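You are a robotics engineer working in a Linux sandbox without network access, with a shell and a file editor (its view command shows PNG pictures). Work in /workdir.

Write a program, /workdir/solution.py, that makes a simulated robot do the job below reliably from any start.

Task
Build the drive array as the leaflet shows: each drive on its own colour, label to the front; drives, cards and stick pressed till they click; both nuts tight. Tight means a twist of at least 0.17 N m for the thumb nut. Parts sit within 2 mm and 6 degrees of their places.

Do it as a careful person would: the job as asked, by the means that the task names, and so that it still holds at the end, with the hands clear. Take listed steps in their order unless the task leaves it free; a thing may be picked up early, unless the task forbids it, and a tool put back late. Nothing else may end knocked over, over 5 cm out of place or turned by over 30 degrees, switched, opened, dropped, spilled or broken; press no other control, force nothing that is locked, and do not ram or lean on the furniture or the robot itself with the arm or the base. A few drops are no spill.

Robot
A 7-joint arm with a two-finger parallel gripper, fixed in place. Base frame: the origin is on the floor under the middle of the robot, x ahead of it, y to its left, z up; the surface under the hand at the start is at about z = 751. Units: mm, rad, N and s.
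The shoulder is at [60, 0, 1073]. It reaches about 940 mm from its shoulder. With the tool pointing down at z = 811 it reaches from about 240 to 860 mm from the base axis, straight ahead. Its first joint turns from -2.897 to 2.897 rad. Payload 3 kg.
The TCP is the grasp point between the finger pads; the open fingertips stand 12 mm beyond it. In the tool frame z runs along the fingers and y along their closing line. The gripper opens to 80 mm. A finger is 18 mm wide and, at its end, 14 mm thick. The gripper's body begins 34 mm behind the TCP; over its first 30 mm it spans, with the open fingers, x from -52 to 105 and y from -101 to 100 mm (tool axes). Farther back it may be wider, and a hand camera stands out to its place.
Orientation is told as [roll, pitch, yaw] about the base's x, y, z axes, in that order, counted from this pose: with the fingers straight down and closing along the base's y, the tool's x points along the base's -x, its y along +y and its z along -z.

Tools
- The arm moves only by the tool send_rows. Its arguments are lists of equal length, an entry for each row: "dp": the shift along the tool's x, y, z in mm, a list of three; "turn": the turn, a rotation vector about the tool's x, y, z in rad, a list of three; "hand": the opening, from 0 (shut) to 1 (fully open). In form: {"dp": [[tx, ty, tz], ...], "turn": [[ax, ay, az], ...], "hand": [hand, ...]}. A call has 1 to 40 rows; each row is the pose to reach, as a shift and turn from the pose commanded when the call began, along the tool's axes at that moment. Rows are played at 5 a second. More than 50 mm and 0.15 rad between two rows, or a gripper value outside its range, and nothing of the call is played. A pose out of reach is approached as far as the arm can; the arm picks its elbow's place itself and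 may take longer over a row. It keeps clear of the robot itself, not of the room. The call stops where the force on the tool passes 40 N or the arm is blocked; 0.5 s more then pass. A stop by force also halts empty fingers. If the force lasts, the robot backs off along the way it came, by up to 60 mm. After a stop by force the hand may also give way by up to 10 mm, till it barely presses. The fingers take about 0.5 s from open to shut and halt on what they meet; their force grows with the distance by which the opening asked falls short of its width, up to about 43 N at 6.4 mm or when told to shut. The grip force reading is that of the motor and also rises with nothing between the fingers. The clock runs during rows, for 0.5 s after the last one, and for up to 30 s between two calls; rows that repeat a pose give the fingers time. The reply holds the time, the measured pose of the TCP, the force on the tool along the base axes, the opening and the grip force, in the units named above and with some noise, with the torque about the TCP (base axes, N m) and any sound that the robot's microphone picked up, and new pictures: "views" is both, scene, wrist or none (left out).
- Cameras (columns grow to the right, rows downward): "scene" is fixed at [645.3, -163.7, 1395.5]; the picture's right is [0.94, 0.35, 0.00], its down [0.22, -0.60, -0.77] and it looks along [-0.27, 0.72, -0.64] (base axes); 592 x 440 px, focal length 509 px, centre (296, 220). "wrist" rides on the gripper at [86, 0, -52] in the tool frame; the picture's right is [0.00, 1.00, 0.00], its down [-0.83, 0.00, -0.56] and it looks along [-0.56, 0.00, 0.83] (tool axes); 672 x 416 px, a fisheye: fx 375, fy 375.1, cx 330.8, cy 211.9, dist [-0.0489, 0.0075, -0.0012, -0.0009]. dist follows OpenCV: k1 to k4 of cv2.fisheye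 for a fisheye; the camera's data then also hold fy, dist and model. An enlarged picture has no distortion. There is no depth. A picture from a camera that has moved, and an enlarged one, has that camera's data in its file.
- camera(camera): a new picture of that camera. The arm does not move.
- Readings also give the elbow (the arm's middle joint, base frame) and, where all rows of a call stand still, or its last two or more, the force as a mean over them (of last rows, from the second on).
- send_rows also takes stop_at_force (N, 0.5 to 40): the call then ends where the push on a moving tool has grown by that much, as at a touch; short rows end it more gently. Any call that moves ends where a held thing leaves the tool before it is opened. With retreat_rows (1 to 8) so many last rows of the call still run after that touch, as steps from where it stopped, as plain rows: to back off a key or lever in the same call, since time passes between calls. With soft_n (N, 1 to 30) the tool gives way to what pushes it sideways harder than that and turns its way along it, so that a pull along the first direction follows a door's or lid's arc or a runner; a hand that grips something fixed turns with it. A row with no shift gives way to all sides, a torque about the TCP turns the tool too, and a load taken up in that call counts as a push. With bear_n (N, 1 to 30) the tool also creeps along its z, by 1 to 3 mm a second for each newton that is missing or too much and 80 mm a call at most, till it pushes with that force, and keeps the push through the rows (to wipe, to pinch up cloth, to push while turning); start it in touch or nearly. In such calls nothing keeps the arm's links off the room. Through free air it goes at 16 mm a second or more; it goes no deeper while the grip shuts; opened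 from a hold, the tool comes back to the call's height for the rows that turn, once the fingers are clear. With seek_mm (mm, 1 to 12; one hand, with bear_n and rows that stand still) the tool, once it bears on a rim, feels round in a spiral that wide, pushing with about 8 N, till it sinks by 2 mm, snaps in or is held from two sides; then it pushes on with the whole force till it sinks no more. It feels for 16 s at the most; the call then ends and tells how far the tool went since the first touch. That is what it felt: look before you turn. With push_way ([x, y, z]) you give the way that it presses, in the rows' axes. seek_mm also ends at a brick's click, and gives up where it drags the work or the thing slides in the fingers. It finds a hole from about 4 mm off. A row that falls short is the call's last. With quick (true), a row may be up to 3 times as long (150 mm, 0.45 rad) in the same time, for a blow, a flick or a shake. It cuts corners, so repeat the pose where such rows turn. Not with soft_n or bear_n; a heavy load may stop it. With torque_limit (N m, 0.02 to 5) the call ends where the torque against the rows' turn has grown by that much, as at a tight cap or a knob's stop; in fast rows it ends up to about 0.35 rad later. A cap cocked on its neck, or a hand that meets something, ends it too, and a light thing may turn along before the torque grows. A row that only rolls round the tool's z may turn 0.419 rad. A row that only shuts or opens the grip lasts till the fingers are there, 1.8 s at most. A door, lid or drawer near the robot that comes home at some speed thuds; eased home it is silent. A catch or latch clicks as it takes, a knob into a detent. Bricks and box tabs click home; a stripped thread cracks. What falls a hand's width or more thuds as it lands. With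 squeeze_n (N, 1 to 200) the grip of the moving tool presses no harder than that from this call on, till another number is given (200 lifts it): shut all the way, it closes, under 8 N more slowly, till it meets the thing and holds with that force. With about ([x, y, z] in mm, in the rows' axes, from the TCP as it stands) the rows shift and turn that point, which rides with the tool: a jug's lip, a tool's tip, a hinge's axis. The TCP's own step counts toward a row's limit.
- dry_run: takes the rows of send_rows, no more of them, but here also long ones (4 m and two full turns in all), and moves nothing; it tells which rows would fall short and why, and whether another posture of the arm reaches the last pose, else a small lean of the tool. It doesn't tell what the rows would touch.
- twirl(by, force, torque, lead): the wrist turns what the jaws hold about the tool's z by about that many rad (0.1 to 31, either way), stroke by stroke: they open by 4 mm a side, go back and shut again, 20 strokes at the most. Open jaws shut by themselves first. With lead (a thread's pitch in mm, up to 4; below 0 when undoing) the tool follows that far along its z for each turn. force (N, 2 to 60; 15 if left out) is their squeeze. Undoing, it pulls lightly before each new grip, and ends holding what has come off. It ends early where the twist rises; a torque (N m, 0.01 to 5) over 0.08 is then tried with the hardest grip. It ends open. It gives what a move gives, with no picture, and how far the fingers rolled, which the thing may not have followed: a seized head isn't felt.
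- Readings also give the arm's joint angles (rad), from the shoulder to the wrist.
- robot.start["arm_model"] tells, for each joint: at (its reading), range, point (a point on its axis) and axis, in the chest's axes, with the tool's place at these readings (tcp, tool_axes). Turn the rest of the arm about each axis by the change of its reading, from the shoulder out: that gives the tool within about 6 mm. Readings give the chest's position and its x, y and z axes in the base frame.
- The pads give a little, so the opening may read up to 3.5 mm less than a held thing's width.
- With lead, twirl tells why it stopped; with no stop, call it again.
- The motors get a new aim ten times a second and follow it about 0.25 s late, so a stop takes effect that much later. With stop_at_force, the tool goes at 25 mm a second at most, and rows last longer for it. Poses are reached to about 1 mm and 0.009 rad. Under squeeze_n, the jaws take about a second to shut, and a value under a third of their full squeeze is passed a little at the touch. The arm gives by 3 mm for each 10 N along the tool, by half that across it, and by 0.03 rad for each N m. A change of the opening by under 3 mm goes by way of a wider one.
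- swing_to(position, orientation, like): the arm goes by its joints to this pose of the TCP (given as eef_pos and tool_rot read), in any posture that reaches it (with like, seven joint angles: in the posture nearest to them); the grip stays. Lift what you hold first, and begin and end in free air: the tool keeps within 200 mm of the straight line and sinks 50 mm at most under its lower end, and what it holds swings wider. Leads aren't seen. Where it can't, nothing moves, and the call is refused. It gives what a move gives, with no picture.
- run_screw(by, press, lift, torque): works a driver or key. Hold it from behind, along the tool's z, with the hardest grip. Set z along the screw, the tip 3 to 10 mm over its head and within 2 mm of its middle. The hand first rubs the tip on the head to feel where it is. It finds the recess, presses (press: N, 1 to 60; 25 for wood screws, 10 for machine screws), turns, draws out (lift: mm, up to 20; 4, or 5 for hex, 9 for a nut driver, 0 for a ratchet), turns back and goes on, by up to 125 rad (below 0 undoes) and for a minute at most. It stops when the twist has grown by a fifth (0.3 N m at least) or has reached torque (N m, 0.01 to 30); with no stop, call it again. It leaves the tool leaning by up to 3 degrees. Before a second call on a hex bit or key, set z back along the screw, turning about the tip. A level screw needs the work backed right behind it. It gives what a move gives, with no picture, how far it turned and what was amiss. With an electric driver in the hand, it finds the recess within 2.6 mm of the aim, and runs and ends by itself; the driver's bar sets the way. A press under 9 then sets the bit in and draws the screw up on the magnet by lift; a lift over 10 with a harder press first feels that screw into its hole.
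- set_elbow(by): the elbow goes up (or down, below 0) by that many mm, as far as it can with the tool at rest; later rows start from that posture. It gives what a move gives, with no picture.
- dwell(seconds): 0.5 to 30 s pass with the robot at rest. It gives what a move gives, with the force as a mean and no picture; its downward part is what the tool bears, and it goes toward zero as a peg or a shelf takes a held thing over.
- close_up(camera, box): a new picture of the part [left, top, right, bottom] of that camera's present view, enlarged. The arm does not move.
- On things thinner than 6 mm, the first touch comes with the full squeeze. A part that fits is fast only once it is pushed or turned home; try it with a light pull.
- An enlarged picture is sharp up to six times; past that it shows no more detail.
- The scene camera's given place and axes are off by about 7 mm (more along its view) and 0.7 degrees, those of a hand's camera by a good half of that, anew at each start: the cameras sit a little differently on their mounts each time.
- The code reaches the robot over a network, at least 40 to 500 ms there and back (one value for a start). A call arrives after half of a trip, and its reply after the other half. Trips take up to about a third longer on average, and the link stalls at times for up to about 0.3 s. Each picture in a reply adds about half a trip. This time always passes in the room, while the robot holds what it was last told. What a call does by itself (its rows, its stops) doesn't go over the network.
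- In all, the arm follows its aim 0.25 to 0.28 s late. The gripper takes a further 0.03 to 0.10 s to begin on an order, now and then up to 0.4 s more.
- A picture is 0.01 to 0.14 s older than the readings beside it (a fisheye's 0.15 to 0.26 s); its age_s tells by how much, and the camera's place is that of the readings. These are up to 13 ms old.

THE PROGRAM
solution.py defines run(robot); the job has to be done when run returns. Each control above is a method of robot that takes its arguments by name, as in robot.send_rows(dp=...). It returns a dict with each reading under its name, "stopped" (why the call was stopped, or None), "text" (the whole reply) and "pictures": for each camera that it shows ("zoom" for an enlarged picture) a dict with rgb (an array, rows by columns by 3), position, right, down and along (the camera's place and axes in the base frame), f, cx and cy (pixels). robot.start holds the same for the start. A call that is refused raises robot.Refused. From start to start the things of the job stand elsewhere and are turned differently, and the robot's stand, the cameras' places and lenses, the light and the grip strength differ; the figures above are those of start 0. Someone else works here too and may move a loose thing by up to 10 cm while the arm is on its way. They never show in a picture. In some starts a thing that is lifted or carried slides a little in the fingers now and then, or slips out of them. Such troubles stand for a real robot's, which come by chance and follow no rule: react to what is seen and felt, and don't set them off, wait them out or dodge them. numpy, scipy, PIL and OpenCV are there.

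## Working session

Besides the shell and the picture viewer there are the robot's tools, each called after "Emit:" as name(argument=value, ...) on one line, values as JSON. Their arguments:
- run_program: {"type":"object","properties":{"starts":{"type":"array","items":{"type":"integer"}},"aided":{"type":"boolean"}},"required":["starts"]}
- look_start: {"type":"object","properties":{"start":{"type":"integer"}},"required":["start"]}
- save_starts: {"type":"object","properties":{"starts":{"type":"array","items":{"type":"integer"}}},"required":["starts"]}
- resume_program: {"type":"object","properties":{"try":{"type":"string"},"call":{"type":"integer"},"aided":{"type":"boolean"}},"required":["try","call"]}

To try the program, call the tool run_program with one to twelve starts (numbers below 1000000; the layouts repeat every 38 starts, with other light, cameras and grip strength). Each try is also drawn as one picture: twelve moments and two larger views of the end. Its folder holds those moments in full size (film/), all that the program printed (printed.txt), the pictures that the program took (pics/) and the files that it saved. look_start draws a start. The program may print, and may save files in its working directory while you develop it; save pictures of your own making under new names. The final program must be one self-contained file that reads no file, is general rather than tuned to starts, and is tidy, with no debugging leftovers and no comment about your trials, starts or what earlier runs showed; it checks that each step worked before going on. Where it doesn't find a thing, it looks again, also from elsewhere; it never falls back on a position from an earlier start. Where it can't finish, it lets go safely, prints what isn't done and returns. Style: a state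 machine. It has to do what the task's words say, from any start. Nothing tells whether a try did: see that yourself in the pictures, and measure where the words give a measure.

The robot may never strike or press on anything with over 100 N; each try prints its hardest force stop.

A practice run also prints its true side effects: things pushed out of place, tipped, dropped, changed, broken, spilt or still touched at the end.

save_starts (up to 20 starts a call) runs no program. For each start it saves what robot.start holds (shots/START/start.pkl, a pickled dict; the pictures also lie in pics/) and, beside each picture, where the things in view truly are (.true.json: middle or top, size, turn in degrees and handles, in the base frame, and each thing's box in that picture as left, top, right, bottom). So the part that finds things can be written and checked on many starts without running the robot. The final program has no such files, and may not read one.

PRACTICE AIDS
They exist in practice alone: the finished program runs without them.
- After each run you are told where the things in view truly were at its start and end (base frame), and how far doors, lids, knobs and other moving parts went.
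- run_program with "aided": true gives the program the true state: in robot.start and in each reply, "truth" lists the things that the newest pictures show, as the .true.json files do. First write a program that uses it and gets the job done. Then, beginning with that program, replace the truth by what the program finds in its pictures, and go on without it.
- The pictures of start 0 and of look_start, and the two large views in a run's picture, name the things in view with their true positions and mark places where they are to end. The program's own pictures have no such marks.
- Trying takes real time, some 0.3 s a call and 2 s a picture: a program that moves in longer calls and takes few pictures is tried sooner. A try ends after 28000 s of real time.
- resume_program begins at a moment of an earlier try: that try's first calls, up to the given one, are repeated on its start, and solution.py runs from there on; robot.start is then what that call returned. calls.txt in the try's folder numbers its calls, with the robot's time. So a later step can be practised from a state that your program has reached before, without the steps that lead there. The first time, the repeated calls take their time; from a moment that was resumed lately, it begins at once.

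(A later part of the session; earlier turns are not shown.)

```bash
cd /workdir && cat src/55_parts.py
```

```text
# ----------------------------------------------------------------------------- parts and grips

# A way to grip: across the part's x (axis 0) or y (axis 1), whose faces are `width` apart, `length`
# long and reach from `low` up to `top`; they lie `middle` off the part's origin.
Jaws = namedtuple('Jaws', 'axis width length low top cost middle', defaults=(0.0, 0.0))

# turns, flips: how many turns about z (0: any) and about x leave it the same; sides: on which it may
# come to lie; lifted: how high its holder keeps it; entry: how far it slides into its seat; early: how
# far above the seat it may be let go; click: whether it is pressed home; weight: in N.
Kind = namedtuple('Kind', 'turns flips sides lifted entry early click weight jaws')
KINDS = {
    'battery': Kind(2, 1, 'yxz', 0, 8, 4, False, 0.5, [Jaws(0, 17.8, 28, 2, 41.5), Jaws(1, 33.5, 12, 2, 41.5, 0.1)]),
    'memory': Kind(2, 1, 'x', 6, 5, 0, True, 0.1, [Jaws(0, 4, 64, 8, 29), Jaws(1, 68, 1.4, 8, 30, 0.5)]),
    'card': Kind(1, 1, 'xX', 6, 8, 4, True, 0.5, [Jaws(0, 1.6, 91.7, 10, 64)]),
    'filter': Kind(2, 4, 'x', 6, 10, 6, False, 0.2, [Jaws(0, 6, 59.7, 10, 60), Jaws(1, 59.7, 6, 10, 60, 0.1)]),
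    'stick': Kind(2, 1, 'yx', 6, 11, 4, True, 0.1, [Jaws(1, 8, 13, 14, 47), Jaws(0, 18, 3, 14, 47, 0.2)]),
    'fan': Kind(2, 4, 'x', 0, 10, 6, False, 0.8, [Jaws(1, 59.7, 24.8, 2, 60), Jaws(0, 24.8, 59.7, 2, 60, 0.2)]),
    'comb': Kind(1, 1, 'yYxXz', 0, 134, 28, False, 1.05, [Jaws(0, 20, 96, 2, 60, middle=2.3)]),
    'sleeve': Kind(0, 2, 'y', 0, 74, 16, False, 0.3, [Jaws(0, 15, 1, 2, 57)]),
    'drive': Kind(1, 1, 'yY', 6, 54, 10, True, 1.1, [Jaws(0, 69.8, 9.2, 60, 110), Jaws(1, 9.6, 69.8, 60, 110, 0.2)]),
    'plate': Kind(2, 1, '', 0, 17, 0, False, 1.4, [Jaws(0, 14, 58, 4, 19.5)]),
    'nut': Kind(0, 1, 'yz', 0, 13, 0, False, 0.4, [Jaws(0, 24, 1, 10, 20)]),
}
ON_POSTS, SWAYING = ('comb', 'sleeve', 'plate', 'nut'), ('memory', 'drive')

# The quarter turns that bring the side along an axis (a capital: against it) down.
SIDES = {'x': (0, 1, 0), 'X': (0, -1, 0), 'y': (-1, 0, 0), 'Y': (1, 0, 0), 'z': (2, 0, 0)}
SLANTS = np.array([(0, 0, 0), (0.2, 0, 0), (-0.2, 0, 0), (0, 0.2, 0), (0, -0.2, 0)])

PAD, TIP = np.array([0.0, 0.0, 3.0]), np.array([0.0, 0.0, 12.0])
TIPS = rounded(18.4, 0, 12)
PAD_POINTS = np.array([(x, 0, z) for x in range(-8, 9, 2) for z in range(-5, 12, 2)])
LEANS = np.radians([0, 7, -7, 14, -14, 21, -21, 28, -28, 36, -36, 45, -45, 55, -55, 65, -65])

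# hold: the tool's pose in the part's frame
Grip = namedtuple('Grip', 'hold width cost')


@functools.lru_cache(None)
def hand_skin(opening):
    """Points on the fingers and on the near side of the gripper's body."""
    finger = FINGER_SKIN[::3] + [0, opening / 2, 0]
    return np.vstack([BODY_SKIN[BODY_SKIN[:, 2] > -70], finger, finger * [1, -1, 1]])


def hold_at(pad, across, approach):
    R = np.c_[np.cross(across, approach), across, approach]
    return frame(pad - R @ PAD, R)


def hand_fits(model, hold, width):
    """Whether the hand, holding the part like that, touches it with nothing but its pads."""
    pads = apply(hold, PAD_POINTS + [[(0, width / 2, 0)], [(0, -width / 2, 0)]])
    return (min(solid.gap(pads).min() for solid in model.solids) > -0.7
            and min(solid.gap(apply(hold, hand_skin(width + 6))).min() for solid in model.solids) > 1)


@functools.lru_cache(None)
def grips_of(kind):
    """All firm grips on an upright part; the cost grows with lean, leverage and a small or shallow hold."""
    grips = []
    for jaws in KINDS[kind].jaws:
        across = np.eye(3)[jaws.axis]
        along = np.cross(UP, across)
        reach = jaws.length / 2 - 4
        offsets = spaced(0, reach, 11) if reach > 2 else {'drive': [0, 3, 6.5], 'sleeve': [0, 3, 6.5, 8.5]}.get(kind, [0])
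        depths = [d for d in (24, 16, 8, 4.5, 1) if jaws.top - d > jaws.low] + [-1.5] * (kind == 'card')
        sides = (1, -1) if KINDS[kind].turns == 1 else (1,)
        for side, offset, lean, depth in itertools.product(sides, np.unique([offsets, np.negative(offsets)]),
                                                           LEANS, depths):
            hold = hold_at(across * jaws.middle + along * offset + UP * (jaws.top - depth),
                           side * across, rot(across * lean) @ -UP)
            pad = apply(hold, PAD_POINTS)
            on = (np.abs(pad @ along) < jaws.length / 2 + 0.6) & (pad[:, 2] > jaws.low) & (pad[:, 2] < jaws.top)
            share = on.mean() * 18 / min(max(jaws.length, 2), 18)
            if share > 0.3 and hand_fits(MODELS[kind], hold, jaws.width):
                leverage = abs(offset) / (12 if reach <= 2 else 40)
                slight = 2 * max(0.9 - share, 0) ** 2 + ((22 - depth) ** 2 - (22 - depths[0]) ** 2) / 250
                grips.append(Grip(hold, jaws.width, jaws.cost + 0.8 * abs(lean) + lean ** 2 + leverage + slight))
    return grips


@functools.lru_cache(None)
def grips_all_round(kind):
    """Grips on a fallen part; some take it with just the corner of the pads that comes down to the table."""
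    model, weight, grips = MODELS[kind], KINDS[kind].weight, []
    fine = PAD + np.array([(x, 0, z) for x, z in itertools.product(np.arange(-8.75, 9, 0.5), repeat=2)])
    solids, axes = (model.solids[:1], 2) if kind == 'stick' else (model.solids, 3 if KINDS[kind].turns else 1)
    ways = list(itertools.product(solids, range(axes), np.radians(np.arange(0, 360, 7.5))))
    if not KINDS[kind].turns:
        ways.append((disc(13, 0, model.height), 2, np.pi / 2))
    for solid, axis, angle in (way for way in ways if way[0].half[way[1]] < 36):
        width, inplane = 2 * solid.half[axis], [(axis + 1) % 3, (axis + 2) % 3]
        rounding = np.array([solid.corner, solid.corner, solid.bevel]) * (0.3 if axis == 2 else 1)
        face, corner = np.clip(solid.half - rounding, 1.5, solid.half), 9.2 * (abs(np.sin(angle)) + abs(np.cos(angle))) + 0.4
        across, approach = np.eye(3)[axis], np.zeros(3)
        approach[inplane] = np.cos(angle), np.sin(angle)
        places = []
        for k in inplane:
            ends = corner + np.arange(0, {('nut', 2): 5, ('battery', 0): 4}.get((kind, k), 1), 1.5)
            beside = [s.middle[k] + side * (s.half[k] + corner + 1) for s in model.solids if s is not solid
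                      for side in (1, -1)]
            places.append({*solid.middle[k] + spaced(-1, 1, 10 / face[k]) * max(face[k] - 5, 0), *beside,
                           *model.corners[:, k].max() - ends, *model.corners[:, k].min() + ends})
        for place in itertools.product(*places):
            pad = solid.middle.copy()
            pad[inplane] = place
            holds = [hold_at(pad, side * across, approach) for side in (1, -1)]
            area = (np.abs(apply(holds[0], fine) - solid.middle) <= face + 0.1 * across).all(1).sum() / 4
            if area > 3 + 10 * (weight > 0.15):
                cost = 8 / np.sqrt(area) + weight * np.linalg.norm(pad - model.middle) / 60
                grips += [Grip(hold, width, cost) for hold in holds if hand_fits(model, hold, width)]
    return grips + grips_of(kind) * (kind == 'memory')


@functools.lru_cache(None)
def presses_of(kind):
    """All ways to set the shut fingers' tips on the top of a kind of part."""
    model, presses = MODELS[kind], []
    top = max(model.solids, key=lambda solid: solid.middle[2] + solid.half[2])
    long = np.eye(3)[top.half[:2].argmax()]
    for yaw, lean, shift, offset in itertools.product(np.arange(24) * np.pi / 12, np.radians([0, 10, -10, 20, -20]),
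                                                      (0, 5, -5), (0, 0.3, -0.3, 0.6, -0.6)):
        R = rot(UP * yaw) @ rot([0, lean, 0]) @ TOOL_DOWN
        touch = TIP + [9 * np.sign(-R[2, 0]) if lean else shift, 0, 0]
        hold = frame(top.middle + (UP + offset * long) * top.half - R @ touch, R)
        seam = abs(R[:, 0] @ long) if top.half.min() < 3 else 0
        gap = min(solid.gap(apply(hold, hand_skin(0))).min() for solid in model.solids)
        if not (lean and shift) and seam < 0.9 and gap > -0.5:
            presses.append(Grip(hold, 0.0, 2 * abs(lean) + abs(shift) / 25 + 1.5 * abs(offset) + seam / 3))
    return presses


def gap_between(model, A, B):
    """How far the corners of a model move, at most, from one pose to the other."""
    return np.linalg.norm(apply(A, model.corners) - apply(B, model.corners), axis=1).max()


def turned_over(model, turn):
    """That turn about the middle of the box that holds the model."""
    middle = (model.corners.min(0) + model.corners.max(0)) / 2
    return frame(middle, rot(turn)) @ frame(-middle)


def resting(model, R):
    """The model's pose as it touches the table over the origin, turned like that."""
    corners = model.corners @ R.T
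    return frame(-np.r_[(corners.min(0) + corners.max(0))[:2] / 2, corners[:, 2].min()], R)


def lying(model, side):
    return resting(model, rot(np.pi / 2 * np.array(SIDES[side])))


def rights_itself(model, rest, slant):
    """Whether the model, tipped out of that rest by the turn `slant`, falls back."""
    corners, middle = apply(rest, model.corners), apply(rest, model.middle)
    return ((corners[corners[:, 2] < 1.5] - middle) @ np.cross(slant, UP)).max() >= 1.3 * middle[2] * slant @ slant


class Thing:
    """A part, with its step in the leaflet and the seats (in the chassis' frame) that it may take.

    rests: its poses on a bare table; strayed: whether it has been lost from sight, and so may have fallen;
    last: where it was seen before that; hints, misses: spots where it may be, and where it was sought in vain;
    parked, hemmed: how often it has been set down for another grip, and how often the hand had no room for it.
    """

    def __init__(self, step, name, kind, colours, seats):
        self.step, self.name, self.kind, self.colours, self.seats = step, name, kind, colours, seats
        self.model, self.colour = MODELS[kind], next(filter(None, colours))
        self.turns, self.flips, sides, self.lifted, self.entry, self.early, self.click, self.weight, _ = KINDS[kind]
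        self.rests = [np.eye(4)] * (kind not in ('card', 'memory')) + [lying(self.model, side) for side in sides]
        self.pose = self.seat = self.holder = self.last = None
        self.done, self.strayed, self.facing, self.hints, self.misses = False, False, 0.0, [], []
        self.parked = self.hemmed = 0

    @property
    def fallen(self):
        """Whether it lies or leans; the memory card is fallen unless a slot holds it."""
        return not upright(self.pose) or (self.kind == 'memory' and lean_of(self.pose) > 0.17)

    def lose(self):
        self.last, self.pose, self.strayed = self.last if self.pose is None else self.pose, None, True

    def missed(self):
        """The Trouble of not seeing it at its pose; the second time round it is sought elsewhere."""
        if self.strayed:
            self.pose, self.misses = None, self.misses[-4:] + [apply(self.pose, self.model.middle)]
        self.lose()
        return Trouble('it is not where it was sought', 'search')

    def alike(self, pose):
        """The poses, but for turns about its z, in which it is the same; the most upright one first."""
        turns = np.arange(self.flips) * 2 * np.pi / self.flips
        return sorted((pose @ turned_over(self.model, (a, 0, 0)) for a in turns), key=lambda T: -T[2, 2])

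    def same_as(self, pose):
        """All poses in which it is the same; if it stands, only the upright ones."""
        return np.vstack([T @ self.twins for T in ([pose] if upright(pose) else self.alike(pose))])

    def bedded(self, pose, table):
        """The pose made exact, if it is nearly one in which the part lies on a side on the table."""
        for rest in self.rests if not upright(pose) else ():
            spin = np.arctan2(*pose[2, 1::-1]) - np.arctan2(*rest[2, 1::-1])
            for T in self.same_as(pose) if self.turns else [pose @ flat(yaw=spin * (abs(rest[2, 2]) < 0.5))]:
                up, middle = T[:3, :3] @ rest[2, :3], apply(T, self.model.middle)
                level = frame(middle, rot(np.cross(up, UP))) @ shifted(T, -middle)
                sunk = table + rest[2, 3] - level[2, 3]
                if abs(sunk) < 2 and (up[2] > 0.997 or gap_between(self.model, T, level) < 2):
                    return raised(level, sunk) @ inverse(T) @ (pose if self.turns else T)
        return pose

    def likely_rests(self):
        """Upright as it has stood; once it has strayed, also on its sides."""
        stood = [flat(z=self.lifted * (not self.parked))]
        return stood + [T for T in self.rests if self.strayed and not np.allclose(T, stood[0])]

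    def regrips(self, pose):
        """How often the hand has to turn it, from that pose, till it stands."""
        level = any(abs(pose[2, jaws.axis]) < 0.5 for jaws in KINDS[self.kind].jaws)
        return 0 if upright(pose) else 1 if pose[2, 2] > -0.5 and (level or not self.turns) else 2

    @property
    def twins(self):
        """The turns about its z after which it is the same."""
        count = self.turns or 24
        return np.array([flat(yaw=2 * np.pi * k / count) for k in range(count)])

    def holder_at(self, pose):
        """(model, pose) of the plate and the slot that it stands in."""
        x, y = 2 * self.model.solids[0].half[:2]
        solids = [Solid(x + 50, y + 40, -self.lifted, 0), Solid(x + 6, y + 6, 0, 10)]
        return Model(solids), flat(*pose[:3, 3], yaw_of(pose))


def leaflet_parts():
    """The parts in the leaflet's order."""
    def posts(z):
        return [flat(-POST_X, 0, z), flat(POST_X, 0, z, np.pi)]

    def drives(step, *colours):
        return [Thing(step, f'{c} drive', 'drive', [None, c], [flat(0, BAYS[c], 20)]) for c in colours]

    def pair(step, name, kind, colour, z):
        return [Thing(step, f'{n} {name}', kind, [colour], posts(BOARD + z)) for n in ('first', 'second')]

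    return [Thing(2, 'memory card', 'memory', ['teal'], [flat(-108, 24, BOARD)]),
            Thing(2, 'purple battery', 'battery', ['purple'], [flat(-107.3, -37.6, BOARD)]),
            Thing(3, 'red controller card', 'card', ['crimson'], [flat(-72, 0, BOARD)]),
            Thing(4, 'dust filter', 'filter', ['white'], [flat(110.4, 14.5, BOARD)]),
            Thing(4, 'orange stick', 'stick', ['orange'], [flat(95, -48, BOARD)]),
            Thing(5, 'fan', 'fan', ['black'], [flat(79.5, 14.5, BOARD)]),
            *pair(6, 'comb', 'comb', 'white', 0), *pair(7, 'sleeve', 'sleeve', 'steel', 60),
            *drives(8, 'green', 'blue'), *drives(9, 'yellow', 'red'),
            Thing(10, 'top plate', 'plate', ['steel', 'black'], [flat(0, 0, BOARD + 117)]),
            *pair(11, 'thumb nut', 'nut', 'brass', 121)]


# start, end: the part's poses when the fingers have shut and when they open; openings: of the fingers
# there; seated: whether the end is at its seat; turn: by which they turn it on the spot as they shut
Plan = namedtuple('Plan', 'cost grip start end openings seated turn', defaults=(0.0,))
< truncated lines 264-265 >
...st cost of taking or leaving the part, and the pose, the opening and the turn for it.
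Choice = namedtuple('Choice', 'cost pose opening turn')


def spun(pose, point, angle):
    """The pose turned about the plumb line through the point."""
    return flat(*point, angle) @ flat(*-point) @ pose


class Planner:
    """Chooses a grip that the hand has room for where a part is and where it goes."""
    TAKE, LEAVE, TURN = {14: 0, 9: 0.15, 5.5: 0.5}, {8: 0, 5.5: 0.15, 3.5: 0.5}, {60: 0, 45: 0, 30: 0}

    def __init__(self, room, obstacles, part, grips=None):
        self.room, self.obstacles, self.part = room, obstacles, part
        self.relief = Relief(room.mat, obstacles)
        self.grips = grips or (grips_all_round if part.fallen else grips_of)(part.kind)
        self.holds = np.array([grip.hold for grip in self.grips])
        self.widths = np.array([grip.width for grip in self.grips])
        self.costs = np.array([grip.cost for grip in self.grips])

    def reach_costs(self, tools, rise):
        """The cost of tool poses, and of the ways straight up from them, to the arm and at the walls."""
        lifted = np.stack([tools] * 3)
        lifted[..., 2, 3] += np.array([0, rise / 2, rise])[:, None]
        posture, gap = self.room.margin(lifted, hand_corners(self.widths.max() + 10))
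        q = posture.joints
        cost = (3 * np.maximum(1.1 - q[..., 2], 0) + np.maximum(np.abs(q[..., 3]) - 0.6, 0)
                + 2 * np.maximum(0.45 - q[..., 4], 0) + 3 * np.maximum(0.1 - posture.slack, 0)
                + np.maximum(1 - gap / 25, 0) + np.maximum(1 - gap / 5, 0))
        return np.where((posture.slack > 0) & (gap > 0), cost, np.inf).max(0), posture.balls[0]

    def feasible(self, pose):
        """Which grips on the part at that pose point downward, close about level and keep above the table."""
        rows, floor = pose[2] @ self.holds, min(self.room.table, apply(pose, self.part.model.corners)[:, 2].min())
        body, tips = ((rows[:, :3] @ points.T).min(1) + rows[:, 3] - floor for points in (BODY_CORNERS, TIPS))
        return (rows[:, 2] < -0.2) & (np.abs(rows[:, 1]) < (0.2 if upright(pose) else 0.5)) & (body > 1.6) & (tips > 0.3)

    def choose(self, poses, spares, usable=True, surcharge=0.0, best=None, turn=0.0):
        """The Choice among poses of the part, for the grips that are usable; spares: {mm of opening: cost}."""
        count = len(self.grips)
        best = best or Choice(np.full(count, np.inf), np.stack([np.eye(4)] * count), np.zeros(count), np.zeros(count))
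        for pose in poses:
            k = np.flatnonzero(usable & (best.cost > surcharge + 0.05) & self.feasible(pose))
            if not len(k):
                continue
            cost, balls = self.reach_costs(pose @ self.holds[k], self.room.table + self.room.ABOVE_ALL - pose[2, 3])
            cost += 3 * np.abs(self.holds[k, :3, 1] @ pose[2, :3])
            k, cost, balls = (v[cost + surcharge < best.cost[k]] for v in (k, cost + surcharge, balls))
            tools = pose @ self.holds[k]
            gap = self.relief.body_gap(tools, balls)
            k, tools, cost = (v[gap > 2.5] for v in (k, tools, cost + np.maximum(1 - gap / 10, 0)))
            for spare, extra in spares.items():
                opening = np.minimum(self.widths[k] + spare, 80)
                gap = self.relief.finger_gap(tools, opening)
                total = np.where(gap > 0.9, cost + extra + 1.5 * np.maximum(1 - gap / 4, 0), np.inf)
                better = total < best.cost[k]
                for field, value in zip(best, (total[better], pose, opening[better], turn)):
                    field[k[better]] = value
        return best

    def take(self, pose, usable=True):
        """The Choice for taking the part; fingers that shut on the leaning memory card may stand it on its foot."""
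        best, lean = self.choose(self.part.same_as(pose), self.TAKE, usable), lean_of(pose)
        if self.part.kind == 'memory' and 0.17 < lean < 0.62:
            stood, spare = levelled(pose, pose[2, 3]) @ self.part.twins, 60 * np.sin(lean) + 7
            self.choose(stood, {spare: 0}, usable & (self.widths == 4), 6 * max(lean - 0.4, 0), best)
        return best

    def take_aslant(self, pose, take):
        """Betters the Choice by grips that turn the part on the spot as the fingers shut."""
        part, model = self.part, self.part.model
        beside, surface = Planner(self.room, self.obstacles + [(model, pose)], part), skin(model.solids, 6)
        length = pose[:3, (np.ptp(model.corners, axis=0) * np.hypot(*pose[:2, :3])).argmax()]
        for way, offset in itertools.product((1, -1), (0, 22, -22) if model.radius > 40 else (0,)):
            pivot = apply(pose, model.middle) + offset * length
            for angle in np.radians(np.arange(10, 61 - abs(offset) / 2.2, 10)):
                turned = spun(pose, pivot, way * angle)
                if self.relief.gaps(shifted(turned, 3 * UP + self.room.off_wall(model, turned)), surface).min() < 1.5:
                    break
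                for T in part.same_as(turned):
                    off = np.linalg.norm((apply(T, self.holds[:, :3] @ np.r_[PAD, 1]) - pivot)[:, :2], axis=1)
                    near = (off < 12.5) & self.feasible(T)
                    for spare in (1, 25, 45):
                        openings = np.minimum(self.widths[near] + spare, 80)
                        near[near] = self.relief.finger_gap(T @ self.holds[near], openings) > 0.9
                    for usable, extra in ((near & (off < 7), 0), (near, 3 * (model.radius < 40))):
                        beside.choose([T], self.TURN, usable, 2 + angle + abs(offset) / 30 + extra, take, way * angle)

    def leave(self, seats, usable=True):
        """The Choice for leaving the part at one of the seats, or in its guide a little above it."""
        part, best = self.part, None
        for early in np.unique(np.minimum(np.arange(0, 30, 4), part.early)):
            surcharge = 0.3 * bool(early) + early / 18
            best = self.choose([raised(seat, early) for seat in seats], self.LEAVE, usable, surcharge, best)
        return best

    def join(self, take, leave, seated):
        total = self.costs + take.cost + leave.cost
        k = total.argmin()
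        return Plan(total[k], self.grips[k], take.pose[k].copy(), leave.pose[k], (take.opening[k], leave.opening[k]),
                    seated, take.turn[k])

    def cheapest(self, costs, count=40):
        total = self.costs + costs
        return total <= min(np.sort(total)[:count][-1], 99)

    def free_spots(self):
        """Poses on the mat, in easy reach, with the most room round them."""
        points = apply(self.room.mat, lattice(range(-320, 241, 20), range(-120, 141, 20), 0))
        around = np.vstack([circle(d, 1) for d in (1, 60, 120, 170)])
        room = np.minimum(self.relief.gaps(np.eye(4), points[:, None] + around), 30)
        awkward = np.abs(np.linalg.norm((points - self.room.chain.shoulder)[:, :2], axis=1) - 500)
        score = room.mean(1) - np.maximum(awkward - 60, 0) / 15 - 100 * (room[:, :32].min(1) < 28)
        spots = []
        while len(spots) < 3 and score.max() > -50:
            spots.append(flat(*points[score.argmax()]))
            score[np.linalg.norm(points - spots[-1][:3, 3], axis=1) < 90] = -100
        return spots

    def stands(self, rest, period=2 * np.pi):
        """The ways to set the part on a free spot in that rest."""
        yaws = np.arange(0, period - 0.01, np.pi / 6)
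        return [spot @ flat(yaw=yaw) @ rest for spot in self.free_spots() for yaw in yaws]

    def to_rest(self, take):
        """The Plan to a free spot: upright if the grips allow, else such that the next grip can turn it further.

        If need be the part is let go a little aslant, and falls the rest of the way.
        """
        part, best = self.part, self.join(take, take._replace(cost=np.inf), False)
        ways = [(rest, resting(part.model, rot(slant) @ rest[:3, :3])) for slant in SLANTS for rest in part.rests
                if rights_itself(part.model, rest, slant)]
        ends = [left for _, left in ways] + part.seats * (not upright(part.rests[0]))
        suited = [self.feasible(raised(T, self.room.table)) for T in ends]
        for (rest, left), suits in zip(ways, suited):
            toll = 4 * part.regrips(rest) + 10 * angle_between(rest, left)
            further = np.any([fits for T, fits in zip(ends, suited) if part.regrips(T) < part.regrips(rest)], axis=0)
            usable = self.cheapest(np.where(suits, take.cost, np.inf), 200)
            for pose in self.stands(left) if usable.any() and best.cost > toll else ():
                plan = self.join(take, self.choose([pose], self.TAKE, usable), False)
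                cost = plan.cost + toll
                if cost < best.cost and not upright(rest):
                    cost += min((self.costs + self.take(pose @ inverse(left) @ rest, further).cost).min(), 50)
                if cost < best.cost:
                    best = plan._replace(cost=cost)
        return best

    def to_ledge(self, take, leave):
        """The Plans to lean the memory card, which cannot stand, on the chassis' edge for another grip.

        If that grip does not take it to its seat either, the card has at least to get steeper.
        """
        part, plans = self.part, []
        usable, now = self.cheapest(take.cost, 400), lean_of(part.pose)
        for quarter, along, lean in itertools.product(range(4), np.linspace(-1, 1, 7), (0.72, 0.5, 0.28)):
            edge, span = (125, 32) if quarter % 2 == 0 else (66, 90)
            foot = self.obstacles[0][1] @ flat(yaw=quarter * np.pi / 2) @ flat(edge + 3.6 + 13.6 * np.tan(lean), along * span)
            pose, settled = (foot @ frame(0.5 * UP, rot([0, -angle, 0])) for angle in (lean, lean + 0.1))
            plan = self.join(take, self.choose(pose @ part.twins, self.LEAVE, usable), False)
            if np.isfinite(plan.cost) and self.relief.gaps(pose, part.model.corners[:8] * [1, 1.2, 0] + UP).min() > 1.5:
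                onward = self.join(self.take(settled, np.isfinite(leave.cost)), leave, True).cost
                plans.append(plan._replace(cost=plan.cost + min(onward, 20 + 20 * lean if lean < now - 0.2 else np.inf)))
        return plans

    def plan(self, pose, seats):
        """The cheapest Plan: to a seat, or to a free spot from where another grip takes it there."""
        part, take = self.part, self.take(pose)
        leave = self.leave(seats, (upright(pose) or part.kind == 'memory') | np.isfinite(take.cost))
        best = self.join(take, leave, True)
        if (self.costs + take.cost).min() > (2.5 if part.kind == 'comb' else 5) and not (part.lifted and upright(pose)):
            self.take_aslant(pose, take)
        if part.fallen and part.kind == 'memory':
            plans = [best._replace(cost=best.cost - 2 * part.parked), *self.to_ledge(take, leave)]
            best = min(plans, key=lambda plan: plan.cost)
            return best if np.isfinite(best.cost) else self.to_rest(take)
        if not upright(pose):
            parked = self.to_rest(take)
            return best if best.cost + 4 < parked.cost + 2 * part.parked or parked.cost > 50 else parked
        detour = 1.5 + 2 * bool(part.holder) + 2 * part.parked
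        least = (self.costs + take.cost).min() + (self.costs + leave.cost).min() + self.costs.min() + detour
        if best.cost > least and upright(part.rests[0]):
            first, second = self.cheapest(take.cost), self.cheapest(leave.cost)
            for stand in self.stands(part.rests[0], 2 * np.pi / len(part.twins)):
                poses = stand @ part.twins
                there = self.join(take, self.choose(poses, self.TAKE, first), False)
                if there.cost < best.cost:
                    cost = there.cost + self.join(self.choose(poses, self.TAKE, second), leave, True).cost + detour
                    if cost < best.cost:
                        best = there._replace(cost=cost)
        return best

    def tips_behind(self, pose, way):
        """The ways to hold the shut fingers low behind the part at that pose, to push it that way."""
        middle = apply(pose, self.part.model.middle)
        surface = apply(pose, skin(self.part.model.solids, 4)) - middle
        near = surface[np.abs(surface @ np.cross(UP, way)) < 15]
        low, top = surface[:, 2].min() + 1.5, near[:, 2].max()
        for eighth, lean, z in itertools.product(range(8), (0, 0.3, -0.3), spaced(low, min(top - 4, low + 14), 7)):
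            R = rot(UP * (np.arctan2(way[1], way[0]) + eighth * np.pi / 4)) @ rot([0, lean, 0]) @ TOOL_DOWN
            hand = hand_skin(0) @ R.T
            rise = z - hand[:, 2].min()
            ahead = (hand[hand[:, 2] + rise < top + 2] @ way).max()
            if low <= z and ahead < 30:
                tool = frame(middle + UP * rise + way * ((near @ way).min() - 3 - ahead), R)
                yield Grip(inverse(pose) @ tool, 0.0, eighth % 2 + 2 * abs(lean) + (z - low) / 10)

    def shove(self, pose):
        """The Plan to push a hemmed-in part, with the shut fingers, to where a grip has room to spare; or None."""
        part, room, surface = self.part, self.room, skin(self.part.model.solids, 4)
        sunk, plans = room.table - apply(pose, surface)[:, 2].min(), []

        def blocked(T):
            return (self.relief.gaps(raised(T, 3), surface) < 0.5).mean()

        for way in unit(circle(1, 0)):
            pushes = list(self.tips_behind(pose, way))
            if not pushes:
                continue
            tips, takes = Planner(room, self.obstacles, part, pushes), [np.inf]
            first = tips.choose([pose], {0: 0})
            rolls = 0 if part.turns or lean_of(pose) < 0.5 else np.linalg.norm(np.cross(way, pose[:3, 2]))
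            for length in range(15, 151, 15):
                end, toll = shifted(pose, length * way), length / 40 + 3 * rolls
                first = first._replace(cost=np.maximum(first.cost, tips.choose([end], {0: 0}).cost))
                if blocked(end) > blocked(pose) + 0.03 or toll + first.cost.min() >= min([p.cost for p in plans] + [99]):
                    break
                down = part.bedded(raised(end, sunk), room.table)
                free = room.on_mat(apply(down, part.model.middle), 20) and not blocked(down)
                takes.append((self.costs + self.take(down).cost).min() if free else np.inf)
                plans.append(tips.join(first, first._replace(cost=toll + max(takes[-2:])), False)._replace(end=down))
        return min((p for p in plans if np.isfinite(p.cost)), key=lambda p: p.cost, default=None)

    def onward(self, seats):
        """The Plan for the part as it is held: to one of the seats if that can be, else to a free spot."""
        held = Choice(np.zeros(1), np.eye(4)[None], np.full(1, 80.0), np.zeros(1))
        plan = self.join(held, self.leave(seats), True)
        return plan if np.isfinite(plan.cost) else self.to_rest(held)
```

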